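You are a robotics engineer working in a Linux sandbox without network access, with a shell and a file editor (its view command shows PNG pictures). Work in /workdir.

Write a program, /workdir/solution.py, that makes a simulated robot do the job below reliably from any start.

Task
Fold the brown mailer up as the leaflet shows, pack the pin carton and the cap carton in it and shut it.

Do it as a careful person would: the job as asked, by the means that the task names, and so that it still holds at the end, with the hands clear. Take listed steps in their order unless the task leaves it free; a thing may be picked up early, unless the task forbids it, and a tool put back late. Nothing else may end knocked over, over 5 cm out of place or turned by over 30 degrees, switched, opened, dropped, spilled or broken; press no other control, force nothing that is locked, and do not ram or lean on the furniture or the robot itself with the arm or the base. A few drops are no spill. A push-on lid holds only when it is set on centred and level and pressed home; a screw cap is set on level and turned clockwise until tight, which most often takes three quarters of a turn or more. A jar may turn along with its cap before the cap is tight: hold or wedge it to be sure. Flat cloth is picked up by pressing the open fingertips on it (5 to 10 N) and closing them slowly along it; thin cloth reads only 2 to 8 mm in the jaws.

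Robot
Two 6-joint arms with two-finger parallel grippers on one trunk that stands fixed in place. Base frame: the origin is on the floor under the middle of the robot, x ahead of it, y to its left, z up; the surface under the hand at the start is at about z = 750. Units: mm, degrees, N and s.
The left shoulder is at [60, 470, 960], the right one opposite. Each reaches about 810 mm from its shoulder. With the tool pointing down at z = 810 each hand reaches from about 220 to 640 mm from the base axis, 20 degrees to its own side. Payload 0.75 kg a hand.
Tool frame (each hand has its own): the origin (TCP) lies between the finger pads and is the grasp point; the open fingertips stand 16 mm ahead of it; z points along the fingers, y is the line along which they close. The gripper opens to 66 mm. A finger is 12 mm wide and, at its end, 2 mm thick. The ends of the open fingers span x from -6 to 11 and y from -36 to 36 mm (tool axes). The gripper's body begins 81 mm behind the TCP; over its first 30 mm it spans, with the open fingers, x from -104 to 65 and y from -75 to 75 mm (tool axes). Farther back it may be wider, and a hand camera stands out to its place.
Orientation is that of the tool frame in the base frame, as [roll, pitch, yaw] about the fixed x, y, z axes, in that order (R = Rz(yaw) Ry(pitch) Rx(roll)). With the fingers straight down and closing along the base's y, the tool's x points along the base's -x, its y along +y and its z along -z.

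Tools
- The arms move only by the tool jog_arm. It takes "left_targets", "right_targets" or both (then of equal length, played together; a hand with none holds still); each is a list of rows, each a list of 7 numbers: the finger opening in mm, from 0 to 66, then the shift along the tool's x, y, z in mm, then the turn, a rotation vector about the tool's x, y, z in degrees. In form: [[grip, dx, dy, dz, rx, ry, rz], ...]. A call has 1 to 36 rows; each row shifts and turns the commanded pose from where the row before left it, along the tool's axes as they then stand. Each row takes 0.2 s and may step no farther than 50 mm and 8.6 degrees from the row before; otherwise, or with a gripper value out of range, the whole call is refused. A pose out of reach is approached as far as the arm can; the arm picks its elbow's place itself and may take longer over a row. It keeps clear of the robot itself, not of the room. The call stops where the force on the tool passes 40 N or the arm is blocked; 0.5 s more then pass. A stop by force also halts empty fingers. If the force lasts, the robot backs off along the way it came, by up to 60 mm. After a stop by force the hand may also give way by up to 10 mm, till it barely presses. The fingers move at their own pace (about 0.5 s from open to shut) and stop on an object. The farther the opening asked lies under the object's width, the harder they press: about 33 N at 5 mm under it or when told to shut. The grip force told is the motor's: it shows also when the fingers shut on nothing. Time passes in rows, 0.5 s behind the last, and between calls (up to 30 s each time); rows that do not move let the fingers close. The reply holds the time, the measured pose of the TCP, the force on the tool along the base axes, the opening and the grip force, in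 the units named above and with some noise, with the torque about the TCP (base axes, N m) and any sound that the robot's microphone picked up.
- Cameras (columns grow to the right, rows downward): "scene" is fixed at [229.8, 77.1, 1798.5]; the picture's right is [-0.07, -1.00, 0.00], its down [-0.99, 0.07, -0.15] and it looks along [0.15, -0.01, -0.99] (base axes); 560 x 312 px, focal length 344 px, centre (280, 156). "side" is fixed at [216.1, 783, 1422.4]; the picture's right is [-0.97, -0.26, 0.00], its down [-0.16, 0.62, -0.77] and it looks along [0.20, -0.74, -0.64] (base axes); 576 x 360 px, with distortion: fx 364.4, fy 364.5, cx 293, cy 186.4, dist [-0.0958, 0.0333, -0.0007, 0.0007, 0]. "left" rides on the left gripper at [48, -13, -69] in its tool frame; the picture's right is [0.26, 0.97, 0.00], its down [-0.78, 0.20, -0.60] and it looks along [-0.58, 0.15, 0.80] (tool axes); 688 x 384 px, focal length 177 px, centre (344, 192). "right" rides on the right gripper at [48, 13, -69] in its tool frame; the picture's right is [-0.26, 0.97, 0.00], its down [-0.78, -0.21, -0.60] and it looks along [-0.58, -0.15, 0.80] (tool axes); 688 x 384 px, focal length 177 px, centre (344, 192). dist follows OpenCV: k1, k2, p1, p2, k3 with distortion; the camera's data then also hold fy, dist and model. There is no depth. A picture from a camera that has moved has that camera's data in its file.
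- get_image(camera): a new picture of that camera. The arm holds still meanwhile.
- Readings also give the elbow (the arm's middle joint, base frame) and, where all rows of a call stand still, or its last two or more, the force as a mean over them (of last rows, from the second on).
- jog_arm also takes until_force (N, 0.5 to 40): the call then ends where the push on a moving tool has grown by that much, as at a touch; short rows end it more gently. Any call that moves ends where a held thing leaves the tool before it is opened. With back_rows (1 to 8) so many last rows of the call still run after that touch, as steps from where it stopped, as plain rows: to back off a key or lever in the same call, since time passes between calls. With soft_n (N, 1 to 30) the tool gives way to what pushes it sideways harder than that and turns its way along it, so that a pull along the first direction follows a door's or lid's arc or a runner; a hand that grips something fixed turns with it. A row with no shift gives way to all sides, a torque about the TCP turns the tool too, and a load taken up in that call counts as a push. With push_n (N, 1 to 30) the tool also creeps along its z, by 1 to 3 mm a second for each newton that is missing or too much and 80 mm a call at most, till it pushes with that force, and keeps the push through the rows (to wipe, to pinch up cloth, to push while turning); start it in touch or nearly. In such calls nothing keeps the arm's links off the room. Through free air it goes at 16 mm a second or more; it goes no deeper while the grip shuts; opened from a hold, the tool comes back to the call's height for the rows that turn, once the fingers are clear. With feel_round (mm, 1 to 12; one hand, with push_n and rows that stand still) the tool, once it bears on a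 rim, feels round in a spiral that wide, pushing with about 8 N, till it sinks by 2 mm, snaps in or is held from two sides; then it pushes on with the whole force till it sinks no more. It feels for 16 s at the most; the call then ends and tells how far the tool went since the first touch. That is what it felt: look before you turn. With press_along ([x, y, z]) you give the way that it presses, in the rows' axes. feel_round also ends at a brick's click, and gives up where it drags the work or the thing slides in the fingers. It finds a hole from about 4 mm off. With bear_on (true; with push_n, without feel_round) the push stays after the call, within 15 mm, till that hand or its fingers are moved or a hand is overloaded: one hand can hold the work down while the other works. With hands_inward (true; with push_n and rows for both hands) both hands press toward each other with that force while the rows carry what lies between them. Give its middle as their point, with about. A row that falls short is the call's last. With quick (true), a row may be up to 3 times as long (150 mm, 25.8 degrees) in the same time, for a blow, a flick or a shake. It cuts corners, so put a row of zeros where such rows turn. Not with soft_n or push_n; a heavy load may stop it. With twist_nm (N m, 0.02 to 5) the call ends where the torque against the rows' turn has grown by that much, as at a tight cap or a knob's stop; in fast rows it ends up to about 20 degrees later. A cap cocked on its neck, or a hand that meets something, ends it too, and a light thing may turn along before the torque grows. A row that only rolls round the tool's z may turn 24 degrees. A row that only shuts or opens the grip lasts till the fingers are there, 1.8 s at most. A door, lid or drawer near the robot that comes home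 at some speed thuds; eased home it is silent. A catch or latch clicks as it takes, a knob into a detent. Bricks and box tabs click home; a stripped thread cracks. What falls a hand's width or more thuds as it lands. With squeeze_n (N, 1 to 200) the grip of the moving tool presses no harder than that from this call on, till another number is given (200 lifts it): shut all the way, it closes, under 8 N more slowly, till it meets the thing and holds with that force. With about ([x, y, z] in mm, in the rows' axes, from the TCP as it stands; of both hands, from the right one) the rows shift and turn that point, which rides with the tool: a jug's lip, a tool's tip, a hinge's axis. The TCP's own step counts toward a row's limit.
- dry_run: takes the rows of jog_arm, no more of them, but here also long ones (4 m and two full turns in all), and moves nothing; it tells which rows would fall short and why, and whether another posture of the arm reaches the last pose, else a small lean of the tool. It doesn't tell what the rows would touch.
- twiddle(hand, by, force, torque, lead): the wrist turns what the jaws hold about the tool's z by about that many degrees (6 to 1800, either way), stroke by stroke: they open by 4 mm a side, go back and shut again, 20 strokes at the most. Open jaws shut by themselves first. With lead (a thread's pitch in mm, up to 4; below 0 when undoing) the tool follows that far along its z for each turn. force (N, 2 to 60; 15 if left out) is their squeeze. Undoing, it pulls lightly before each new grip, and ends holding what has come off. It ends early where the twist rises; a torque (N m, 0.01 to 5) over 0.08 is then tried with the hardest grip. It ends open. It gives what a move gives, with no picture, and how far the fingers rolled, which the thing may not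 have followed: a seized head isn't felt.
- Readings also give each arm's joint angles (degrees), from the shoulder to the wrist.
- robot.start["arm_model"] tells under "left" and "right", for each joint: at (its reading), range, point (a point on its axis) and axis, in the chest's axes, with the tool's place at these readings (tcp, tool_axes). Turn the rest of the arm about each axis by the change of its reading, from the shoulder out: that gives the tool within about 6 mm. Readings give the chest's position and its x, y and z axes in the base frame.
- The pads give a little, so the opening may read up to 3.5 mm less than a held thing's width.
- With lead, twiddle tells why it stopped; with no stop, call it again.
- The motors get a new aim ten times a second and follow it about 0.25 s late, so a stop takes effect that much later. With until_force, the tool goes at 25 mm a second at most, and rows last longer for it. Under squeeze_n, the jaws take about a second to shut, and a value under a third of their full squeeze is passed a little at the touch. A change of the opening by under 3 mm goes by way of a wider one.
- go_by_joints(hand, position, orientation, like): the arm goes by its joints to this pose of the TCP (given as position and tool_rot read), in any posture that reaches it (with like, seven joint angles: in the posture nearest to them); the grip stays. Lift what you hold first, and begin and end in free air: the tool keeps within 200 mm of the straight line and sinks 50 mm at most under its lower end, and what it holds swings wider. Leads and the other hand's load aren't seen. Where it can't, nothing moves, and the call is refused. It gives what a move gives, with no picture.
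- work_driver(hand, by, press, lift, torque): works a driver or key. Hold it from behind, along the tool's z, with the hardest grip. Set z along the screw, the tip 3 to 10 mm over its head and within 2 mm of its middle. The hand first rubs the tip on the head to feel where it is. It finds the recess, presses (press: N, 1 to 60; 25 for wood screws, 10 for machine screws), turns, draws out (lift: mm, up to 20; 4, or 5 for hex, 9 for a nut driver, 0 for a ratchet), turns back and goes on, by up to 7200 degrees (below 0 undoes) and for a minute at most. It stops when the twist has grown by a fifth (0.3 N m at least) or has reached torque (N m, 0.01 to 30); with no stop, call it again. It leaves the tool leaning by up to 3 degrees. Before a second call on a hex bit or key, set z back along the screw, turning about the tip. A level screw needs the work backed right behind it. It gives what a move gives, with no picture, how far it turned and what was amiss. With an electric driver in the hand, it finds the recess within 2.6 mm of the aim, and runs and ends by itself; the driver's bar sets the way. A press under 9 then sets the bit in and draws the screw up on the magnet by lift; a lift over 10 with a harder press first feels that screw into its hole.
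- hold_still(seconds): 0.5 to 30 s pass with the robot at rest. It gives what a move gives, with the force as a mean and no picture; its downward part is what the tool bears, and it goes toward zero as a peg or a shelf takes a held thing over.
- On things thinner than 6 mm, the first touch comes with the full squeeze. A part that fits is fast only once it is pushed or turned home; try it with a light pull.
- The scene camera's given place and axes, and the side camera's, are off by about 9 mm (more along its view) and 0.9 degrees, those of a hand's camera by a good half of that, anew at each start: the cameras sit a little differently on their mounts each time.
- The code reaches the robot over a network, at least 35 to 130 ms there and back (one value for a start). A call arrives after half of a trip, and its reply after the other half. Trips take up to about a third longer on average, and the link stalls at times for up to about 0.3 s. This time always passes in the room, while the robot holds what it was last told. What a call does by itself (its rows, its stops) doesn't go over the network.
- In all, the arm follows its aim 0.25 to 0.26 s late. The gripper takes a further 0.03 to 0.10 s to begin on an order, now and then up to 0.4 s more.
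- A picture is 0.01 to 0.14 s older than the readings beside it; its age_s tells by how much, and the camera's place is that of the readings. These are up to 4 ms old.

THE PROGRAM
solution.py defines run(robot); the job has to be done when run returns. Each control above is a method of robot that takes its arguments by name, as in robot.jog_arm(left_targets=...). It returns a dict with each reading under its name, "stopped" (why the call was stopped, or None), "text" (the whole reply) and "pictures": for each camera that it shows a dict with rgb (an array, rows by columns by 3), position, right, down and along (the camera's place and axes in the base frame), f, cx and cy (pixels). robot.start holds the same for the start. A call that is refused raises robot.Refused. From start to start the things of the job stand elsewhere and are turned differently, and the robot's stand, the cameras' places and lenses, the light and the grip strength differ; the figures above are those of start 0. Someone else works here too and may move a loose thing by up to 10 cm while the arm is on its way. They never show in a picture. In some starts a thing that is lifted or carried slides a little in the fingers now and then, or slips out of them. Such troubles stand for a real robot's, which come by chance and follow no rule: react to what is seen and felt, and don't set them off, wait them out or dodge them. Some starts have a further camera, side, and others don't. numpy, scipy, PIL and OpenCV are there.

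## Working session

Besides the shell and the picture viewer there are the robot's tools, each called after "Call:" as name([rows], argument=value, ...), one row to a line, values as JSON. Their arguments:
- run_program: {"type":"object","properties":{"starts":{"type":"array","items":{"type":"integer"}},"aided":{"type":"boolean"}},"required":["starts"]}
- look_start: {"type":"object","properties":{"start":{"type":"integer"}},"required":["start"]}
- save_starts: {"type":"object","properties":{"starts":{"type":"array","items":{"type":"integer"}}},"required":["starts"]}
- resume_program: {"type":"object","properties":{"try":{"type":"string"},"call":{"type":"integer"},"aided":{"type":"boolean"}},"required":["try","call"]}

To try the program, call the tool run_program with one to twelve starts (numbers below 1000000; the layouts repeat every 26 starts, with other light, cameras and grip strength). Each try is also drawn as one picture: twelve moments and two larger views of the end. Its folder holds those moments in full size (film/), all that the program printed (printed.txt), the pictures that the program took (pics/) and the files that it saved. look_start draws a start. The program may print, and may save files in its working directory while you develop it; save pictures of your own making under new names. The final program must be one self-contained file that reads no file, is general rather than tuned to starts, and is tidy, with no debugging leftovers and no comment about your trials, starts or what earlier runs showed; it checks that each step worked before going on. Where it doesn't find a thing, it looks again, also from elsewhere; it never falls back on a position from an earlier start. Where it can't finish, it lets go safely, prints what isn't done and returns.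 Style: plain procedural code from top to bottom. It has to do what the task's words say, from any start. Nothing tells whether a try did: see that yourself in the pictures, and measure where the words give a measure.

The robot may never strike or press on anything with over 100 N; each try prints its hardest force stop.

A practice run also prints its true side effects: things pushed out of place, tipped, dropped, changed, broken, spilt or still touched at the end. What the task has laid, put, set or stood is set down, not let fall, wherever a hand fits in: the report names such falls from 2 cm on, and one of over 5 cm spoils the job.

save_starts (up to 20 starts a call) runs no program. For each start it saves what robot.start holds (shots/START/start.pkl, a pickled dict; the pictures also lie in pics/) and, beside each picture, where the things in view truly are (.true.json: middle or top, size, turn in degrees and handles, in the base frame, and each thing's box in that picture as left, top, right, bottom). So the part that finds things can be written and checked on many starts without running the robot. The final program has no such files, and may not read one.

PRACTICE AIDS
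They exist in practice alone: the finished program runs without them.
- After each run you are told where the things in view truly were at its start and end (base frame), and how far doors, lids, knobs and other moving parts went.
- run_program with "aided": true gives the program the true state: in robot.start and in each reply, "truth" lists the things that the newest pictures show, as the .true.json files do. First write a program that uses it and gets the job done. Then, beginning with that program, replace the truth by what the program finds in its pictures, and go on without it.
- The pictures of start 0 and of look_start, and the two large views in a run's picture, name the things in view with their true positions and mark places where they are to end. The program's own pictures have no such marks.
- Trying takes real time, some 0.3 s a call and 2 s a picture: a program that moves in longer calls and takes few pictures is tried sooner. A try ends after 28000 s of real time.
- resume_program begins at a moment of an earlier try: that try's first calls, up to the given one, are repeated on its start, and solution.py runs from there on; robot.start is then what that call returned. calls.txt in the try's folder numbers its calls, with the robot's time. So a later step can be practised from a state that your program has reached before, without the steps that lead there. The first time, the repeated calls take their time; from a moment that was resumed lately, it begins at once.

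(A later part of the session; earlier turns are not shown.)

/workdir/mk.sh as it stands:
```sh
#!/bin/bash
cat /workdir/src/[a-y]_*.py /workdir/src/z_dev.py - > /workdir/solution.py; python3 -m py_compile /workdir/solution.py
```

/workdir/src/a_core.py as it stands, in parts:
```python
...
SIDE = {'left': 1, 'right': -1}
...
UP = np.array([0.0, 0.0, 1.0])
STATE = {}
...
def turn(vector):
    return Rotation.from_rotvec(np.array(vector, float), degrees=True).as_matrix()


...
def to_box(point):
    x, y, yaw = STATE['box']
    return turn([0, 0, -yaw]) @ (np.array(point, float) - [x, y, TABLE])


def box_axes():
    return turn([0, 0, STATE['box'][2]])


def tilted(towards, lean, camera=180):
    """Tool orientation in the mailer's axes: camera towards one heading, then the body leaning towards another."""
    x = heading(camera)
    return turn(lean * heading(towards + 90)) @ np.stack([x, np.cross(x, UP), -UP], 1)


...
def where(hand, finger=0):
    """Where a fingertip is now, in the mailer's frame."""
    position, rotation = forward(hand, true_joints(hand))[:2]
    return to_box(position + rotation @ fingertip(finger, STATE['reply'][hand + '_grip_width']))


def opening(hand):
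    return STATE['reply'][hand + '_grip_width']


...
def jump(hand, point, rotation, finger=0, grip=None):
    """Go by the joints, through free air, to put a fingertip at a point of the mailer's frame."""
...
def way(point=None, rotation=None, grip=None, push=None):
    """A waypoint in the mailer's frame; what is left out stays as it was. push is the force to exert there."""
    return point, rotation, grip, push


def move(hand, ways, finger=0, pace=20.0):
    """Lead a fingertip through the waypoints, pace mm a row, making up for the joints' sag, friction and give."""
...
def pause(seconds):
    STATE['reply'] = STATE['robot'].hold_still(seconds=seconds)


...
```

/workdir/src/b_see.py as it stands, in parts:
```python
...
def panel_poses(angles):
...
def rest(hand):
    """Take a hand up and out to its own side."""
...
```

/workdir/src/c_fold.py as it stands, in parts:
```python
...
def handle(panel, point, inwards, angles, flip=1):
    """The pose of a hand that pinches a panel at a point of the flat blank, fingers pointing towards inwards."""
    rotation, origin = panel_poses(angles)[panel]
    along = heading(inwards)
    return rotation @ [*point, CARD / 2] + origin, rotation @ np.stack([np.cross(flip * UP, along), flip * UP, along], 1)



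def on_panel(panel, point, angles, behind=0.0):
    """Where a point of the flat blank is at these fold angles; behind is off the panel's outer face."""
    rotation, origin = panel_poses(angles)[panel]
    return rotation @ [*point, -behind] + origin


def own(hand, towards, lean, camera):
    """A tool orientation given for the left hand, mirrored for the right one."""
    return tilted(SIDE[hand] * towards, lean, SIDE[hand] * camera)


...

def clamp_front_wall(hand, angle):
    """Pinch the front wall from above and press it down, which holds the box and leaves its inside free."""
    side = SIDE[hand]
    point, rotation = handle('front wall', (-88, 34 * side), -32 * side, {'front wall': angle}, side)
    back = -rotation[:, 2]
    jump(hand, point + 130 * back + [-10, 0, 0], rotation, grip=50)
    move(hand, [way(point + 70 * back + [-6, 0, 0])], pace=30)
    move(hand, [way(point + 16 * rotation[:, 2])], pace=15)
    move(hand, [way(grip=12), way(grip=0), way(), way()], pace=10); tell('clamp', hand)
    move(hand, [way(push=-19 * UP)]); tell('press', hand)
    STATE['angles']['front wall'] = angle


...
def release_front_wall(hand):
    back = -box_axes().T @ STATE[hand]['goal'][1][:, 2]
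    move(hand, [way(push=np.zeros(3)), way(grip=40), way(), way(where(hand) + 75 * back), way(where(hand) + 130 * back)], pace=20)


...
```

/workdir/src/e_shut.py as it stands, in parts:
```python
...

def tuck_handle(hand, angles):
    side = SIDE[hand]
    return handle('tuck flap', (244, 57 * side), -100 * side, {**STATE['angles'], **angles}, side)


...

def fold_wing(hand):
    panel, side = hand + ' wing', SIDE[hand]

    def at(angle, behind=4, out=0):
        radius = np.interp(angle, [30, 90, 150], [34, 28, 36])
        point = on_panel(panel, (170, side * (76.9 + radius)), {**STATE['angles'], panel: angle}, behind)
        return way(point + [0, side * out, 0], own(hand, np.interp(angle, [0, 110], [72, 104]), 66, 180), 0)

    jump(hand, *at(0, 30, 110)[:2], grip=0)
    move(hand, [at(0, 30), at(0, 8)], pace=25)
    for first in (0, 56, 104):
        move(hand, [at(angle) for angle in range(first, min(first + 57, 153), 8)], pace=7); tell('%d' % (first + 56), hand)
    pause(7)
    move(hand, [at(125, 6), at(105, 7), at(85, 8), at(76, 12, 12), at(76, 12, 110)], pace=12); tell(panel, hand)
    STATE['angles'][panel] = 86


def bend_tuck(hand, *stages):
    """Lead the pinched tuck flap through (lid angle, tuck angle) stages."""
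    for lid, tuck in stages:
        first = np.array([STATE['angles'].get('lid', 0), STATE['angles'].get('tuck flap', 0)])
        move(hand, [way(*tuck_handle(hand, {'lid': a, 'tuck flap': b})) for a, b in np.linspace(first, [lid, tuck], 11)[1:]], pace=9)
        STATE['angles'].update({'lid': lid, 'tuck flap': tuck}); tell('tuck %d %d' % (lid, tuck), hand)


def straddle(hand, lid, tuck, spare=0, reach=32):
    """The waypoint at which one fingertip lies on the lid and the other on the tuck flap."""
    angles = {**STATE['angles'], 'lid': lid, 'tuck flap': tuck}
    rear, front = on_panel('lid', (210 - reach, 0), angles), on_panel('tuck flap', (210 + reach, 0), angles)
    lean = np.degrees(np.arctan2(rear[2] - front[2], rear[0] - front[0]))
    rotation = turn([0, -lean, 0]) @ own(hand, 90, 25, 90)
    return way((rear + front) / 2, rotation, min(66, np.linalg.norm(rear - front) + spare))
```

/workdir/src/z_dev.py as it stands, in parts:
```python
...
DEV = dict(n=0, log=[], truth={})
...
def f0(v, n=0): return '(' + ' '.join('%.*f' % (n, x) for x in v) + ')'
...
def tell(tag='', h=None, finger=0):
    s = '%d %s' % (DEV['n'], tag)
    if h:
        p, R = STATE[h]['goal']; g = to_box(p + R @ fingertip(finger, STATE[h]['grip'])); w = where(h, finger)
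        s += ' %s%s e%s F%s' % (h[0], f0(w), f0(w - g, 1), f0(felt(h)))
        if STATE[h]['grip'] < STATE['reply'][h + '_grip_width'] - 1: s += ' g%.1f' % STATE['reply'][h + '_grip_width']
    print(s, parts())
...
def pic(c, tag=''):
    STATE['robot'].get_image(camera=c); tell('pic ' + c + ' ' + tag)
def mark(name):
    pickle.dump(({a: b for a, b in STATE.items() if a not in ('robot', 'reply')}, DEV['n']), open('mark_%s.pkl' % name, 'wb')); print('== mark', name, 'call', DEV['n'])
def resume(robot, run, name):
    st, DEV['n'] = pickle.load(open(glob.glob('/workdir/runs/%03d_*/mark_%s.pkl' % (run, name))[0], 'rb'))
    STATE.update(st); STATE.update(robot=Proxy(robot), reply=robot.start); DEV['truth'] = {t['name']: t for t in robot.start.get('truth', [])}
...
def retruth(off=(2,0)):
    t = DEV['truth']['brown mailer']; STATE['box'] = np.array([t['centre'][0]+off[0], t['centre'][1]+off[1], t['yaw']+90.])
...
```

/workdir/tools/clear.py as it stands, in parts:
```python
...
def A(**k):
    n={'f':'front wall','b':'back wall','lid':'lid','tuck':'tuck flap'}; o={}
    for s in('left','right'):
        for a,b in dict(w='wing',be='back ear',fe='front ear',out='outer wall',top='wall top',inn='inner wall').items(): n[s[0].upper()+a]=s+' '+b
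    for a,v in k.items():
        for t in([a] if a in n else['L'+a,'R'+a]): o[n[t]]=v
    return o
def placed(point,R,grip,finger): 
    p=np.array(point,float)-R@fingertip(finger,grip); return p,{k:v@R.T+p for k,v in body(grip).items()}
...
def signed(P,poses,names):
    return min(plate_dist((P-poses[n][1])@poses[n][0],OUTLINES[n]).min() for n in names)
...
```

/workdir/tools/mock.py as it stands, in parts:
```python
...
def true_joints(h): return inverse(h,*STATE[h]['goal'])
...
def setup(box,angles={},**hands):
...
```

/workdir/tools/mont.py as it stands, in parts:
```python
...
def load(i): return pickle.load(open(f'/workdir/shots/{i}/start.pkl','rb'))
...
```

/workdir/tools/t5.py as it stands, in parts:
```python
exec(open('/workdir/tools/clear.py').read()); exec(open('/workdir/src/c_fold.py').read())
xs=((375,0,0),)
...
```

View /workdir/view/a.png

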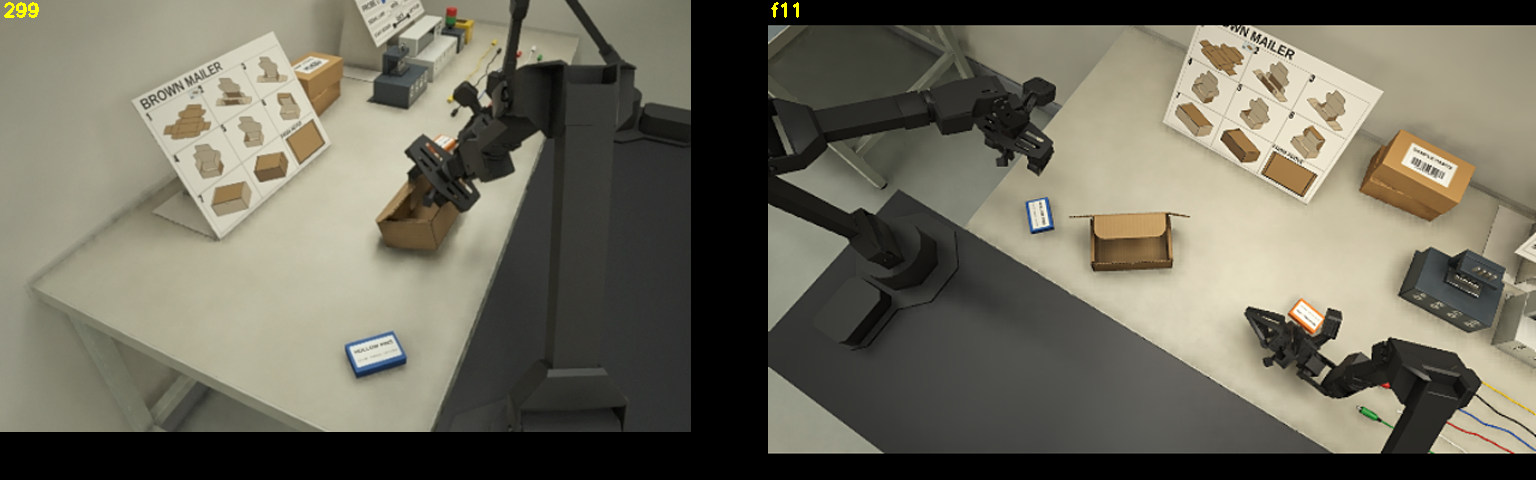

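```bash
cd /workdir
python3 - <<'E'
import json,glob,numpy as np
for s in range(26):
    T={}
    for f in glob.glob(f'/workdir/shots/{s}/pics/*.true.json'):
        j=json.load(open(f)); j=j if isinstance(j,list) else j.get('things',j)
        for t in j: T[t['name']]=t
    if s==5: print(T['pin carton'],T['brown mailer inside'],sorted(n for n in T if 'brown' not in n))
    g=lambda n:'(%d %d y%d)'%(*T[n]['centre'][:2],T[n].get('yaw',0)) if n in T else '-'
    m=T['brown mailer']; 
    oth=[(n,t) for n,t in T.items() if 'brown' not in n and 'carton' not in n and 'centre' in t and abs(t['centre'][1])<520 and t['centre'][0]<640]
    print(s,'(%d %d y%d)'%(*m['centre'][:2],(m['yaw']+90+180)%360-180),'pin',g('pin carton'),'cap',g('cap carton'),' '.join('%s(%d %d)'%(n.split()[-1][:5],*t['centre'][:2]) for n,t in oth[:4]))
E
```

```text
0 (386 25 y29) pin (337 367 y-127) cap (389 -240 y-34) 
1 (306 10 y-35) pin (358 284 y51) cap (309 -301 y-175) 
2 (390 0 y-24) pin (494 417 y158) cap (373 -272 y87) 
3 (359 -51 y-4) pin (306 294 y57) cap (465 -283 y7) 
4 (307 38 y-20) pin (419 330 y-1) cap (497 -163 y172) 
{'name': 'pin carton', 'centre': [307.0, 330.0, 758.0], 'size': [80.0, 54.0, 17.0], 'yaw': -135.0, 'tilt': 0, 'foot_top_z': [750.0, 767.0], 'box': [428, 88, 473, 146]} {'name': 'brown mailer inside', 'top': [351.0, 13.0, 753.0], 'size': [132.0, 76.0], 'yaw': -97.0} ['cap carton', 'pin carton']
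5 (347 13 y-7) pin (307 330 y-135) cap (402 -326 y80) 
6 (309 -25 y-13) pin (427 301 y-121) cap (285 -317 y104) 
7 (321 -55 y-34) pin (410 285 y26) cap (319 -334 y-172) 
8 (395 -1 y1) pin (552 268 y50) cap (401 -291 y64) 
9 (355 -44 y13) pin (342 241 y-112) cap (569 -387 y65) 
10 (361 147 y-26) pin (364 397 y87) cap (528 -188 y-79) plug(367 -455) plug(439 -453) plug(295 -455)
11 (300 -83 y24) pin (385 143 y-122) cap (295 -326 y116) 
12 (326 -7 y20) pin (315 318 y84) cap (348 -275 y25) 
13 (347 -62 y7) pin (370 231 y174) cap (527 -260 y-106) 
14 (397 -9 y-29) pin (347 316 y53) cap (417 -237 y-90) 
15 (317 61 y6) pin (315 365 y-115) cap (522 -155 y100) plug(367 -505) plug(439 -503) plug(295 -505)
16 (351 62 y15) pin (439 362 y80) cap (479 -260 y124) 
17 (386 21 y-34) pin (605 187 y-85) cap (337 -223 y-166) 
18 (378 11 y29) pin (554 363 y123) cap (473 -344 y52) 
19 (360 138 y-7) pin (527 322 y124) cap (332 -237 y-78) 
20 (373 -95 y-10) pin (306 253 y-84) cap (452 -442 y51) 
21 (406 -31 y-25) pin (399 241 y170) cap (419 -391 y-177) 
22 (370 -129 y-19) pin (535 178 y156) cap (441 -466 y-136) 
23 (371 30 y4) pin (373 336 y-93) cap (301 -339 y-10) 
24 (346 37 y-26) pin (424 312 y-14) cap (383 -277 y-119) 
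25 (347 -86 y34) pin (380 179 y20) cap (339 -471 y53) 
```

```bash
cd /workdir; cat > src/d_pack.py <<'E'

# ---------------------------------------------------------------- the cartons

CARTONS = {'left': ('pin carton', (80.0, 54.0, 17.0)), 'right': ('cap carton', (66.0, 46.0, 18.0))}


def grasp_axes(yaw, tilt):
    """Fingers closing across a carton whose length lies along yaw; the camera is at that end and the body leans away from it."""
    return turn([0, 0, yaw]) @ turn([0, -tilt, 0]) @ tilted(0, 0, 0)


def holding(hand):
    return abs(opening(hand) - CARTONS[hand][1][1]) < 6


def pick(hand, centre, rotation):
    """Grasp a carton that lies at centre and lift it a little; places are in the mailer's frame."""
    move(hand, [way([*centre, 35], rotation, 66)], pace=25)
    move(hand, [way([*centre, 4])], pace=8)
    move(hand, [way(grip=CARTONS[hand][1][1] - 6), way(), way(), way()], pace=10); tell('grasp', hand)
    move(hand, [way([*centre, 22])], pace=8); tell('lift', hand)
    return holding(hand)


def stow(hand):
    """Carry the held carton over the side wall and set it down on its half of the floor."""
    side, width = SIDE[hand], CARTONS[hand][1][1]
    rotation = grasp_axes(0, 12)
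    inner = side * (51 - width / 2)
    move(hand, [way((0, side * 175, 30), rotation), way((0, side * 160, 80)), way((2, inner + side * 7, 80))], pace=20); tell('above', hand)
    move(hand, [way((2, inner + side * 7, 24)), way((2, inner + side * 5, 16)), way((2, inner + side * 2, 4))], pace=6); tell('down', hand)
    move(hand, [way(grip=width + 4), way(), way()], pace=6); tell('open', hand)
    move(hand, [way((2, inner + side * 2, 30))], pace=6)
    move(hand, [way((-5, inner + side * 4, 90)), way((-30, side * 150, 130))], pace=20); tell('out', hand)
E
cat >> src/z_dev.py <<'E'

def true_carton(hand):
    t = DEV['truth'][CARTONS[hand][0]]; return to_box(t['centre'])[:2], t['yaw'] - STATE['box'][2]
def cartons(): print('  ', *['%s%s y%d t%d' % (n[:3], f0(to_box(t['centre'])), t['yaw'] - STATE['box'][2], t['tilt']) for n, t in DEV['truth'].items() if 'carton' in n])
E
./mk.sh <<'E'
def trial(robot):
    resume(robot,54,'built')
    DEV['hide']=('ear','outer','inner','top')
    STATE['angles'].update({'back wall':83,'lid':1,'right wing':13})
    for h,yaw in (('left',45),('right',-101)):
        pic('scene'); c,y=true_carton(h); y=yaw+(y-yaw+90)%180-90
        R=grasp_axes(y,12)
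        jump(h,(*c,90),R,grip=66); pic(h)
        pick(h,c,R); pic(h); stow(h); rest(h); pic('scene'); cartons()
    retruth(); mark('packed')
E
```

```text
(no output)
```

Call:
resume_program(try="054_start5", call=264, aided=true)

```text
start 5: the program ran to its end; ended at 945 s after 30 calls; force stops 0; side effects: none; picture: runs/056_start5/film.png
truly, at the start (base frame, mm): brown mailer middle [347.0, 13.0, 751.0], turned -97.0 degrees; pin carton middle [307.0, 330.0, 758.0], turned -135.0 degrees; brown mailer inside top [351.0, 13.0, 753.0], turned -97.0 degrees; cap carton middle [402.0, -326.0, 759.0], turned 80.0 degrees; brown mailer right inner wall middle [324.0, -168.0, 751.0], turned to -0.0 degrees (shut 90.0, open 0.0); brown mailer right wall top middle [328.0, -136.0, 751.0], turned to -0.0 degrees (shut 90.0, open 0.0); brown mailer left outer wall middle [363.0, 130.0, 751.0], turned to -0.0 degrees (shut 90.0, open 0.0); brown mailer right back ear middle [412.0, -103.0, 751.0], turned to 0.0 degrees (shut 90.0, open 0.0); brown mailer left front ear middle [282.0, 130.0, 751.0], turned to -0.0 degrees (shut 90.0, open 0.0); brown mailer right outer wall middle [332.0, -104.0, 751.0], turned to -0.0 degrees (shut 90.0, open 0.0); brown mailer left wall top middle [367.0, 163.0, 751.0], turned to -0.0 degrees (shut 90.0, open 0.0); brown mailer left inner wall middle [371.0, 195.0, 751.0], turned to -0.0 degrees (shut 90.0, open 0.0); brown mailer left back ear middle [440.0, 110.0, 751.0], turned to 0.0 degrees (shut 90.0, open 0.0); brown mailer right lid wing middle [494.0, -105.0, 751.0], turned to 0.0 degrees (shut 90.0, open 0.0); brown mailer front wall middle [267.0, 24.0, 751.0], turned to 0.0 degrees (shut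 90.0, open 0.0); brown mailer right front ear middle [255.0, -83.0, 751.0], turned to -0.0 degrees (shut 90.0, open 0.0)
truly, at the end (base frame, mm): brown mailer middle [381.0, -1.0, 751.0], turned -92.0 degrees; pin carton middle [391.0, 45.0, 761.0], turned 174.0 degrees; brown mailer inside top [385.0, -1.0, 753.0], turned -92.0 degrees; cap carton middle [388.0, -29.0, 762.0], turned 179.0 degrees; brown mailer right lid wing middle [438.0, -101.0, 860.0], turned to 13.5 degrees (shut 90.0, open 0.0); green plug middle [295.0, -505.0, 757.0], turned -90.0 degrees; red plug middle [367.0, -505.0, 757.0], turned -90.0 degrees; brown mailer left lid wing middle [449.0, 95.0, 860.0], turned to 1.0 degrees (shut 90.0, open 0.0); brown mailer right wall top middle [377.0, -86.0, 811.0], turned to 73.4 degrees (shut 90.0, open 0.0); brown mailer left wall top middle [384.0, 84.0, 811.0], turned to 81.9 degrees (shut 90.0, open 0.0); brown mailer right outer wall middle [377.0, -89.0, 781.0], turned to 89.7 degrees (shut 90.0, open 0.0); brown mailer right inner wall middle [378.0, -82.0, 784.0], turned to 105.7 degrees (shut 90.0, open 0.0); brown mailer left outer wall middle [384.0, 88.0, 781.0], turned to 89.5 degrees (shut 90.0, open 0.0); brown mailer left inner wall middle [384.0, 81.0, 783.0], turned to 97.4 degrees (shut 90.0, open 0.0); brown mailer left back ear middle [416.0, 83.0, 782.0], turned to 89.4 degrees (shut 90.0, open 0.0); white plug middle [331.0, -583.0, 757.0], turned -90.0 degrees
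truly, parts that move: brown mailer right inner wall turns from 90 (shut) to 0 (open) degrees: -0 at the start, -0 to 105.7 on the way, 105.7 at the end; brown mailer right wall top turns from 90 (shut) to 0 (open) degrees: -0 at the start, -0 to 73.4 on the way, 73.4 at the end; brown mailer left outer wall turns from 90 (shut) to 0 (open) degrees: -0 at the start, -0 to 89.5 on the way, 89.5 at the end; brown mailer right back ear turns from 90 (shut) to 0 (open) degrees: 0 at the start, 0 to 89.4 on the way, 89.4 at the end; brown mailer left front ear turns from 90 (shut) to 0 (open) degrees: -0 at the start, -0 to -0 on the way, -0 at the end; brown mailer right outer wall turns from 90 (shut) to 0 (open) degrees: -0 at the start, -0 to 89.7 on the way, 89.7 at the end; brown mailer left wall top turns from 90 (shut) to 0 (open) degrees: -0 at the start, -0 to 81.9 on the way, 81.9 at the end; brown mailer left inner wall turns from 90 (shut) to 0 (open) degrees: -0 at the start, -0 to 97.4 on the way, 97.4 at the end
265 pic scene  [-2 1 1 y0] Rlidw=14
267 pic left  [-2 1 1 y0] Rlidw=14
270 grasp l(-91 327 5) e(1.0 -0.6 0.9) F(1 1 2) g53.4 [-2 1 1 y0] Rlidw=14
271 lift l(-92 328 20) e(-1.0 0.3 -1.7) F(-0 -0 -3) g53.4 [-2 1 1 y0] Rlidw=14
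272 pic left  [-2 1 1 y0] Rlidw=14
273 above l(1 33 77) e(-1.3 1.7 -2.9) F(-2 0 -3) g53.4 [-2 1 1 y0] b=83 f=88
274 down l(3 28 7) e(1.2 1.9 3.2) F(-3 2 2) g53.4 [-3 2 1 y-1] Rlidw=14 b=83 f=88
275 open l(3 25 6) e(0.8 -0.5 1.7) F(1 -3 -1) [-4 1 1 y-2] Rlidw=14 b=83 f=88
277 out l(-30 150 129) e(0.3 -0.4 -1.1) F(1 -1 -0) [-4 2 1 y-2] b=83 f=88
279 pic scene  [-4 2 1 y-2] Rlidw=14
   pin(1 26 11) y180 t0 cap(37 -311 9) y80 t0
280 pic scene  [-4 2 1 y-2] Rlidw=14
282 pic right  [-4 2 1 y-2] Rlidw=14
285 grasp r(37 -311 5) e(0.1 -0.0 0.7) F(-1 -1 1) g43.8 [-4 2 1 y-2] Rlidw=14 b=83
286 lift r(37 -311 22) e(0.1 -0.4 -0.4) F(-0 -0 -1) g43.8 [-4 2 1 y-2] Rlidw=14 b=83
287 pic right  [-4 2 1 y-2] Rlidw=14 b=83
288 above r(1 -34 80) e(-1.2 1.4 -0.0) F(1 1 -0) g43.8 [-4 2 1 y-2] Rlidw=14 b=83 f=88
289 down r(4 -29 9) e(2.2 1.3 5.2) F(1 0 4) g43.8 [-4 4 1 y-2] Rlidw=14 b=83 f=88
290 open r(1 -29 5) e(-0.6 0.6 0.6) F(-0 0 -1) [-6 0 1 y0] Rlidw=14 b=83 f=88
292 out r(-29 -150 129) e(1.3 0.4 -0.7) F(1 2 -0) [-6 0 1 y0] Rlidw=14 b=83 f=88
294 pic scene  [-6 0 1 y0] Rlidw=14
   pin(2 46 11) y176 t0 cap(2 -28 12) y181 t0
== mark packed call 294
```

```bash
cd /workdir; python3 - <<'E'
s=open('src/e_shut.py').read()
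a=s.index('def tuck_handle'); b=s.index('def fold_wing')
s=s[:a]+'''def fold_tuck(hand):
    """Pinch the tuck flap's end from the side and roll the wrist."""
    side = SIDE[hand]

    def at(angle, grip, out=0):
        point, rotation = handle('tuck flap', (243, 55 * side), -108 * side, {**STATE['angles'], 'tuck flap': angle}, side)
        return way(point - out * rotation[:, 2] + 2 * UP, rotation, grip)

    jump(hand, *at(0, 56, 130)[:2], grip=56)
    move(hand, [at(0, 56)], pace=20)
    move(hand, [at(0, 12), at(0, 0), way(), way()], pace=10); tell('pinch', hand)
    move(hand, [at(angle, 0) for angle in range(5, 61, 5)], pace=9); tell('60', hand)
    move(hand, [at(angle, 0) for angle in range(65, 126, 5)], pace=9); tell('125', hand)
    pause(6)
    move(hand, [at(angle, 0) for angle in range(120, 74, -5)] + [at(75, 24), way(), at(75, 24, 40), at(75, 24, 130)], pace=14); tell('tuck', hand)
    STATE['angles']['tuck flap'] = 72


'''+s[b:]
a=s.index('def bend_tuck'); 
s=s[:a]+'''def straddle(hand, lid, tuck, spare=0, out=0, reach=32):
    """The waypoint at which one fingertip lies on the lid and the other on the tuck flap."""
    angles = {**STATE['angles'], 'lid': lid + 90 - STATE['angles']['back wall'], 'tuck flap': tuck}
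    rear, front = (on_panel(panel, (a, 25 * SIDE[hand]), angles) for panel, a in (('lid', 210 - reach), ('tuck flap', 210 + reach)))
    lean = np.degrees(np.arctan2(rear[2] - front[2], rear[0] - front[0]))
    rotation = turn([0, -lean, 0]) @ own(hand, 90, np.interp(lid, [0, 50], [55, 30]), 90)
    return way((rear + front) / 2 - out * rotation[:, 2], rotation, min(66, np.linalg.norm(rear - front) + spare))
'''
open('src/e_shut.py','w').write(s)
E
python3 tools/mock.py <<'E'
setup((383,0,0),A(f=88,b=83,fe=90,be=90,out=90,top=80,inn=100,Rw=13))
SKIP={'front wall'}
clamp_front_wall('right',88)
SKIP={'tuck flap'}
for t in (0,75,125):
    STATE['angles']['tuck flap']=t
    p,R=handle('tuck flap',(243,55),-108,STATE['angles'],1); print('t',t); jump('left',p-130*R[:,2],R,grip=0); move('left',[way(p)]); move('left',[way(p-130*R[:,2])])
STATE['angles']['tuck flap']=72
SKIP={'left wing'}
fold_wing('left')
SKIP={'front wall'}
release_front_wall('right'); rest('right'); clamp_front_wall('left',88)
SKIP={'right wing'}
fold_wing('right')
SKIP=set()
p,R,g,_=straddle('right',-7,72,20,110)
jump('right',p,R,grip=g); move('right',[straddle('right',-7,72,20)])
SKIP={'lid','tuck flap'}
for l,t in ((0,80),(10,100),(20,116),(40,116),(66,116)):
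    if l==40: SKIP={'front wall'}; release_front_wall('left'); rest('left');SKIP={'lid','tuck flap'}
    w=straddle('right',l,t); print(l,t,w[0],round(w[2])); STATE['angles'].update(A(lid=l+7,tuck=t)); move('right',[w])
E
```

```text
clamp_front_wall:196 r move f/Rwall top 5@5; f/Rinner wall 5@5
clamp_front_wall:197 r move f/Rwall top 4@2; f/Rinner wall 5@2
clamp_front_wall:198 r move f/Rwall top 4@0; f/Rinner wall 5@0
t 0
t 75
t 125
 l move f/Lwing 6@6
release_front_wall:209 r move f/Rwall top 4@0; f/Rinner wall 5@0
clamp_front_wall:196 l move rail/Lwing 0@4; f/Lwall top 5@5; f/Linner wall 5@5
clamp_front_wall:197 l move f/Lwall top 4@2; f/Linner wall 5@2; rail/Lwing 0@0
clamp_front_wall:198 l move f/Lwall top 4@0; f/Linner wall 5@0; rail/Lwing 0@0
 r move t/tuck flap 0@5; t/lid 0@5
0 80 [ 44. -25. 147.] 51
10 100 [ 30. -25. 137.] 43
20 116 [ 19. -25. 127.] 36
release_front_wall:209 l move f/Lwall top 4@0; f/Linner wall 5@0; rail/tuck flap 0@0; rail/Lwing 0@0; f/tuck flap 0@8; f/Lwing 0@8; rail/lid 4@9
40 116 [ -2. -25. 110.] 36
66 116 [-18. -25.  78.] 36
 r move q6=6..23 Traceback (most recent call last):
  File "/workdir/tools/mock.py", line 56, in <module>
    exec(sys.stdin.read())
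    ~~~~^^^^^^^^^^^^^^^^^^
  File "<string>", line 21, in <module>
  File "<string>", line 223, in move
Trouble: the right hand cannot reach there
```

```bash
cd /workdir; python3 - <<'E'
s=open('src/e_shut.py').read()
s=s.replace("np.interp(lid, [0, 50], [55, 30])","np.interp(lid, [5, 40], [55, 0])")
open('src/e_shut.py','w').write(s)
s=open('src/c_fold.py').read()
s=s.replace('''def clamp_front_wall(hand, angle):''','''def clamp_front_wall(hand, angle, spot=34, lean=32):''')
s=s.replace('''    point, rotation = handle('front wall', (-88, 34 * side), -32 * side, {'front wall': angle}, side)''','''    point, rotation = handle('front wall', (-88, spot * side), -lean * side, {'front wall': angle}, side)''')
open('src/c_fold.py','w').write(s)
E
python3 tools/mock.py <<'E'
for b in (83,88):
  for spot,lean in ((34,32),(20,40),(0,40),(10,20),(0,25),(-10,32)):
    p,R=handle('front wall',(-88,spot),-lean,{'front wall':85},1); p=p+16*R[:,2]
    P=np.vstack([v for k,v in placed(p,R,0,0)[1].items() if k[0]!='t']); o=[]
    for ang,n in ((A(b=b,tuck=125),'tuck flap'),(A(b=b,tuck=72),'tuck flap'),(A(b=b,w=86),'left wing'),(A(b=b,w=100),'left wing'),(A(b=b,w=150),'right wing'),(A(out=90,top=80,inn=100),'left wall top')):
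        o.append('%.0f'%signed(P,panel_poses(ang),[n]))
    print(b,spot,lean,o)
setup((383,0,0),A(f=88,b=83,fe=90,be=90,out=90,top=80,inn=100,w=86,tuck=72))
p,R,g,_=straddle('right',-7,72,20,110)
jump('right',p,R,grip=g); move('right',[straddle('right',-7,72,20)])
SKIP={'lid','tuck flap'}
for l,t in ((0,80),(10,100),(20,116),(30,116),(40,116),(66,116)):
    w=straddle('right',l,t); STATE['angles'].update(A(lid=l+7,tuck=t)); move('right',[w]); print(l,t,w[0],round(w[2]),true_joints('right'))
E
```

```text
83 34 32 ['12', '38', '1', '2', '91', '5']
83 20 40 ['12', '43', '2', '2', '87', '7']
83 0 40 ['10', '43', '2', '2', '68', '0']
83 10 20 ['10', '34', '17', '7', '54', '24']
83 0 25 ['10', '35', '19', '8', '51', '15']
83 -10 32 ['10', '38', '19', '8', '50', '4']
88 34 32 ['1', '30', '0', '0', '88', '5']
88 20 40 ['2', '35', '0', '0', '84', '7']
88 0 40 ['0', '35', '0', '0', '65', '0']
88 10 20 ['0', '25', '16', '4', '50', '24']
88 0 25 ['0', '27', '18', '7', '47', '15']
88 -10 32 ['0', '30', '18', '7', '46', '4']
 r move t/tuck flap 0@5; t/lid 0@5
0 80 [ 44. -25. 147.] 51 [ 30.  49.  67.  71.  79. -58.]
10 100 [ 30. -25. 137.] 43 [ 34.  42.  74.  59.  68. -68.]
20 116 [ 19. -25. 127.] 36 [ 41.  36.  74.  36.  60. -61.]
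30 116 [  8. -25. 120.] 36 [ 49.  37.  70.  13.  63. -46.]
40 116 [ -2. -25. 110.] 36 [ 57.  41.  63.  -7.  72. -31.]
66 116 [-18. -25.  78.] 36 [ 68.  37.  84. -41.  52.   2.]
```

```bash
cd /workdir; ./mk.sh <<'E'
def trial(robot):
    resume(robot,56,'packed')
    DEV['hide']=('ear','outer','inner','top')
    clamp_front_wall('right',86,5,24)
    fold_tuck('left')
    fold_wing('left')
    release_front_wall('right'); rest('right'); retruth()
    clamp_front_wall('left',86,5,24)
    fold_wing('right')
    release_front_wall('left'); rest('left'); retruth(); mark('wings')
    h='right'
    p,R,g,_=straddle(h,-7,72,20,110)
    jump(h,p,R,grip=g); move(h,[straddle(h,-7,72,20)],pace=15); tell('round',h)
    for l,t in ((0,80),(10,100),(20,114),(40,114),(55,114),(67,114)):
        p,R,g,_=straddle(h,l,t)
        move(h,[way(p+np.interp(l,[0,40,67],[0,4,2])*UP,R,g)],pace=5); tell('%d %d'%(l,t),h)
    pic('side'); mark('in')
    fin=1 if (box_axes().T@STATE[h]['goal'][1])[0,1]>0 else -1
    def at(l,lean,g,push=None): return way(on_panel('lid',(178,-10),{**STATE['angles'],'lid':l+7}),turn([0,-lean,0])@own(h,90,0,90),g,push)
    move(h,[at(72,12,56)],fin,pace=4); tell('open',h,fin)
    move(h,[at(81,0,66)],fin,pace=4); tell('81',h,fin)
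    move(h,[at(90,-5,66,-6*UP)],fin,pace=3); tell('90',h,fin)
    pause(8); tell('held',h,fin)
    move(h,[way(push=np.zeros(3)),way(where(h,fin)+20*UP)],fin,pace=2); tell('lift',h,fin)
    move(h,[way(where(h,fin)+120*UP)],fin); tell('end'); pic('side')
E
```

```text
(no output)
```

Call:
resume_program(try="056_start5", call=294, aided=true)

```text
start 5: the program ran to its end; ended at 1104 s after 51 calls; force stops 0; side effects: none; picture: runs/057_start5/film.png
truly, at the start (base frame, mm): brown mailer middle [347.0, 13.0, 751.0], turned -97.0 degrees; pin carton middle [307.0, 330.0, 758.0], turned -135.0 degrees; brown mailer inside top [351.0, 13.0, 753.0], turned -97.0 degrees; cap carton middle [402.0, -326.0, 759.0], turned 80.0 degrees; brown mailer right inner wall middle [324.0, -168.0, 751.0], turned to -0.0 degrees (shut 90.0, open 0.0); brown mailer right wall top middle [328.0, -136.0, 751.0], turned to -0.0 degrees (shut 90.0, open 0.0); brown mailer left outer wall middle [363.0, 130.0, 751.0], turned to -0.0 degrees (shut 90.0, open 0.0); brown mailer right back ear middle [412.0, -103.0, 751.0], turned to 0.0 degrees (shut 90.0, open 0.0); brown mailer left front ear middle [282.0, 130.0, 751.0], turned to -0.0 degrees (shut 90.0, open 0.0); brown mailer right outer wall middle [332.0, -104.0, 751.0], turned to -0.0 degrees (shut 90.0, open 0.0); brown mailer left wall top middle [367.0, 163.0, 751.0], turned to -0.0 degrees (shut 90.0, open 0.0); brown mailer left inner wall middle [371.0, 195.0, 751.0], turned to -0.0 degrees (shut 90.0, open 0.0); brown mailer left back ear middle [440.0, 110.0, 751.0], turned to 0.0 degrees (shut 90.0, open 0.0); brown mailer right lid wing middle [494.0, -105.0, 751.0], turned to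 0.0 degrees (shut 90.0, open 0.0); brown mailer front wall middle [267.0, 24.0, 751.0], turned to 0.0 degrees (shut 90.0, open 0.0); brown mailer right front ear middle [255.0, -83.0, 751.0], turned to -0.0 degrees (shut 90.0, open 0.0)
truly, at the end (base frame, mm): brown mailer middle [367.0, -16.0, 751.0], turned -95.0 degrees; pin carton middle [380.0, 29.0, 761.0], turned 174.0 degrees; brown mailer inside top [371.0, -17.0, 753.0], turned -95.0 degrees; cap carton middle [378.0, -44.0, 762.0], turned 176.0 degrees; brown mailer tuck flap middle [318.0, -12.0, 861.0], turned to 70.0 degrees (shut 90.0, open 0.0); brown mailer lid middle [378.0, -17.0, 842.0], turned to 49.2 degrees (shut 90.0, open 0.0); brown mailer right lid wing middle [371.0, -115.0, 843.0], turned to -2.8 degrees (shut 90.0, open 0.0); brown mailer left lid wing middle [388.0, 81.0, 844.0], turned to -6.8 degrees (shut 90.0, open 0.0); brown mailer right wall top middle [360.0, -101.0, 810.0], turned to 93.4 degrees (shut 90.0, open 0.0); brown mailer left wall top middle [374.0, 69.0, 810.0], turned to 94.9 degrees (shut 90.0, open 0.0); brown mailer front wall middle [313.0, -12.0, 781.0], turned to 85.4 degrees (shut 90.0, open 0.0); brown mailer back wall middle [417.0, -21.0, 781.0], turned to 91.3 degrees (shut 90.0, open 0.0); brown mailer right inner wall middle [360.0, -97.0, 781.0], turned to 85.9 degrees (shut 90.0, open 0.0); brown mailer right front ear middle [328.0, -98.0, 781.0], turned to 89.4 degrees (shut 90.0, open 0.0); brown mailer right outer wall middle [359.0, -104.0, 781.0], turned to 89.5 degrees (shut 90.0, open 0.0); brown mailer left inner wall middle [374.0, 65.0, 781.0], turned to 84.4 degrees (shut 90.0, open 0.0)
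truly, parts that move: brown mailer right inner wall turns from 90 (shut) to 0 (open) degrees: -0 at the start, -0 to 105.7 on the way, 85.9 at the end; brown mailer right wall top turns from 90 (shut) to 0 (open) degrees: -0 at the start, -0 to 93.4 on the way, 93.4 at the end; brown mailer left outer wall turns from 90 (shut) to 0 (open) degrees: -0 at the start, -0 to 89.6 on the way, 89.5 at the end; brown mailer right back ear turns from 90 (shut) to 0 (open) degrees: 0 at the start, 0 to 0 on the way, 0 at the end; brown mailer left front ear turns from 90 (shut) to 0 (open) degrees: -0 at the start, -0 to -0 on the way, -0 at the end; brown mailer right outer wall turns from 90 (shut) to 0 (open) degrees: -0 at the start, -0 to 90.1 on the way, 89.5 at the end; brown mailer left wall top turns from 90 (shut) to 0 (open) degrees: -0 at the start, -0 to 95 on the way, 94.9 at the end; brown mailer left inner wall turns from 90 (shut) to 0 (open) degrees: -0 at the start, -0 to 97.7 on the way, 84.4 at the end
4) F(2 -0 -1) [-4 0 1 y0] b=82 f=85 tuck=74
309 56 l(46 102 121) e(3.9 2.9 -0.7) F(4 -1 -2) [-4 0 2 y0] Llidw=8 b=90 f=85 lid=5 tuck=74
310 112 l(43 78 123) e(8.7 8.2 0.5) F(3 2 0) [-4 0 2 y0] Llidw=16 b=91 f=85 lid=11 tuck=73
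311 160 l(52 56 120) e(8.3 8.9 -1.1) F(1 2 0) [-4 0 2 y0] Llidw=26 b=91 f=85 lid=10 tuck=73
313 left wing l(42 208 121) e(1.9 1.0 -0.7) F(0 -0 -1) [-4 0 1 y0] Llidw=13 b=91 f=85 lid=2 tuck=73
319 clamp l(-53 -1 24) e(-0.1 0.2 0.8) F(-1 1 -1) g1.9 [-1 -20 2 y-1] Llidw=12 b=91 f=85 tuck=74
320 press l(-53 -1 24) e(0.0 0.5 0.5) F(3 -5 14) g1.8 [-1 -20 1 y-1] Llidw=12 b=91 f=85 tuck=74
323 56 r(48 -103 122) e(5.7 -4.2 0.5) F(3 -0 -0) [-1 -19 2 y-1] Rlidw=14 b=91 f=85 lid=8 tuck=74
324 112 r(50 -84 122) e(15.6 -14.1 -0.2) F(4 -4 0) [0 -17 2 y0] Rlidw=26 b=91 f=85 lid=12 tuck=74
325 160 r(56 -61 121) e(12.1 -13.2 0.0) F(1 -7 2) [-1 -17 3 y0] Rlidw=31 b=91 f=86 lid=14 tuck=73
327 right wing r(40 -208 119) e(0.3 -0.7 -2.4) F(2 1 -0) [-1 -17 1 y-1] Llidw=12 Rlidw=14 b=91 f=85 lid=2
== mark wings call 329
331 round r(54 -25 148) e(-1.3 0.1 -1.5) F(2 2 0) [-2 0 1 y0] Llidw=12 Rlidw=14 b=91 f=85 lid=-1 tuck=59
332 0 80 r(46 -26 148) e(2.2 -0.9 0.7) F(0 0 1) [-2 0 1 y0] Llidw=12 Rlidw=14 b=91 f=85 lid=4 tuck=73
333 10 100 r(32 -24 145) e(2.9 0.5 6.4) F(-0 -0 3) [-2 0 1 y0] Llidw=12 Rlidw=14 b=91 f=85 lid=12 tuck=96
334 20 114 r(21 -24 136) e(1.8 1.1 5.7) F(1 1 3) [-5 0 1 y0] Llidw=12 Rlidw=14 b=91 f=85 lid=9 tuck=118
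335 40 114 r(2 -25 120) e(4.0 -0.2 6.0) F(1 -0 2) [-7 -2 1 y0] Llidw=12 Rlidw=12 b=91 f=85 lid=23 tuck=123
336 55 114 r(-8 -24 107) e(5.4 1.3 11.7) F(1 -0 5) [-7 -2 1 y-1] Llidw=8 Rlidw=6 b=91 f=85 lid=34 tuck=128
337 67 114 r(-17 -22 87) e(1.6 3.2 8.3) F(-1 -2 4) [-7 -2 1 y-1] Llidw=2 b=91 f=85 lid=52 tuck=130
338 pic side  [-7 -2 1 y-1] Llidw=1 b=91 f=85 lid=52 tuck=130
== mark in call 338
339 open r(4 -12 89) e(9.7 -2.0 6.9) F(1 -1 3) [-6 -1 1 y0] Llidw=-3 Rlidw=-4 b=91 f=85 lid=57 tuck=103
340 81 r(-3 -8 80) e(5.0 2.1 8.6) F(-1 -3 3) [-13 2 1 y-2] Llidw=-9 Rlidw=-11 b=91 f=85 lid=65 tuck=76
341 90 r(-7 -8 67) e(1.9 2.2 5.9) F(-0 -0 6) [-13 2 1 y-2] Llidw=-20 Rlidw=-22 b=91 f=85 lid=81 tuck=57
342 held r(-7 -8 67) e(1.9 2.1 5.9) F(0 -1 6) [-13 2 1 y-2] Llidw=-20 Rlidw=-22 b=91 f=85 lid=81 tuck=57
343 lift r(-3 -7 88) e(3.9 1.4 0.6) F(3 5 1) [-13 2 1 y-2] Llidw=-7 Rlidw=-6 b=91 f=85 lid=58 tuck=70
344 end [-13 2 1 y-2] Llidw=-7 Rlidw=-3 b=91 f=85 lid=49 tuck=70
345 pic side  [-13 2 1 y-2] Llidw=-7 Rlidw=-3 b=91 f=85 lid=49 tuck=70
```

```bash
cd /workdir
python3 - <<'E'
s=open('src/e_shut.py').read()
a=s.index('def fold_wing'); b=s.index('def straddle')
s=s[:a]+'''def fold_wing(hand):
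    """The front finger of the open hand sweeps the wing round; then the hand closes over wing and lid, like a peg."""
    side = SIDE[hand]
    rotation = own(hand, 90, 72, 90)
    front = 1 if rotation[0, 1] < 0 else -1

    def at(a, b, grip=66):
        return way((a, side * b, 112), rotation, grip)

    jump(hand, (84, 215 * side, 130), rotation, front, 66)
    move(hand, [at(84, 110)], front, pace=20)
    move(hand, [at(40, 108), at(10, 102)], front, pace=6); tell('forward', hand, front)
    move(hand, [at(5, 90), at(8, 75)], front, pace=5); tell('90', hand, front)
    move(hand, [at(18, 58, 60), at(28, 47, 45)], front, pace=5); tell('round', hand, front)
    move(hand, [at(38, 47, 19), way()], front, pace=4); tell('peg', hand, front)
    pause(8)
    move(hand, [at(24, 52, 50), at(16, 75, 60), at(16, 100, 60), at(16, 200, 60)], front, pace=10); tell('wing', hand, front)
    STATE['angles'][hand + ' wing'] = 90


def clamp_side_wall(hand):
    """Pinch a finished side wall from the front and press it down."""
    side = SIDE[hand]
    rotation = turn([side * 3, 0, 0]) @ tilted(180, 40)
    point = np.array([-12, side * 85, 40])
    jump(hand, point - 120 * rotation[:, 2] + [0, side * 50, 0], rotation, grip=34)
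    move(hand, [way(point - 60 * rotation[:, 2]), way(point)], pace=18)
    move(hand, [way(grip=16), way(grip=0), way(), way()], pace=10)
    move(hand, [way(push=-15 * UP)]); tell('press', hand)


def release_side_wall(hand):
    back = -box_axes().T @ STATE[hand]['goal'][1][:, 2]
    move(hand, [way(push=np.zeros(3)), way(grip=30), way(), way(where(hand) + 65 * back),
                way(where(hand) + 110 * back + [0, SIDE[hand] * 90, 0])], pace=20)


'''+s[b:]
open('src/e_shut.py','w').write(s)
E
python3 tools/mock.py <<'E'
setup((383,0,0),A(f=88,b=83,fe=90,be=90,out=90,top=80,inn=100,Rw=13))
SKIP={'right outer wall','right wall top','right inner wall','right front ear'}
clamp_side_wall('right')
STATE['angles'].update(A(tuck=72,b=91))
SKIP={'left wing','lid'}
fold_wing('left')
SKIP={'right outer wall','right wall top','right inner wall','right front ear'}
release_side_wall('right')
SKIP={'left outer wall','left wall top','left inner wall','left front ear'}
clamp_side_wall('left')
SKIP={'right wing','lid'}
fold_wing('right')
SKIP={'left outer wall','left wall top','left inner wall','left front ear'}
release_side_wall('left')
E
```

```text
clamp_side_wall:48 r move f/front wall 1@8
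clamp_side_wall:49 r move f/front wall 2@0
clamp_side_wall:50 r move f/front wall 2@0
release_side_wall:55 r move f/front wall 1@4
clamp_side_wall:48 l move f/front wall 1@8
clamp_side_wall:49 l move f/front wall 2@0
clamp_side_wall:50 l move f/front wall 2@0
release_side_wall:55 l move f/front wall 1@4
```

```bash
cd /workdir; sed -i 's/point = np.array(\[-12, side \* 85, 40\])/point = np.array([-4, side * 85, 41])/' src/e_shut.py; ./mk.sh <<'E'
def trial(robot):
    resume(robot,56,'packed')
    DEV['hide']=('ear','outer','inner')
    clamp_side_wall('right')
    fold_tuck('left')
    fold_wing('left')
    release_side_wall('right'); retruth()
    clamp_side_wall('left')
    fold_wing('right')
    release_side_wall('left'); rest('left'); retruth(); mark('wings')
    STATE['angles']['back wall']=88
    h='right'
    p,R,g,_=straddle(h,-3,72,20,110)
    jump(h,p,R,grip=g); move(h,[straddle(h,-3,72,20)],pace=15); tell('round',h)
    for l,t in ((0,80),(10,98),(20,110),(40,110),(55,110),(70,110)):
        p,R,g,_=straddle(h,l,t)
        move(h,[way(p+np.interp(l,[0,40,67],[0,4,0])*UP,R,g)],pace=5); tell('%d %d'%(l,t),h)
    pic('side'); mark('in')
    fin=1 if (box_axes().T@STATE[h]['goal'][1])[0,1]>0 else -1
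    def at(l,lean,g,push=None): return way(on_panel('lid',(178,-10),{**STATE['angles'],'lid':l+2}),turn([0,-lean,0])@own(h,90,0,90),g,push)
    move(h,[at(74,12,56)],fin,pace=4); tell('open',h,fin)
    move(h,[at(82,0,66)],fin,pace=4); tell('81',h,fin)
    move(h,[at(90,-5,66,-6*UP)],fin,pace=3); tell('90',h,fin)
    pause(8); tell('held',h,fin)
    move(h,[way(push=np.zeros(3)),way(where(h,fin)+20*UP)],fin,pace=2); tell('lift',h,fin)
    move(h,[way(where(h,fin)+120*UP)],fin); tell('end'); pic('side')
E
```

```text
(no output)
```

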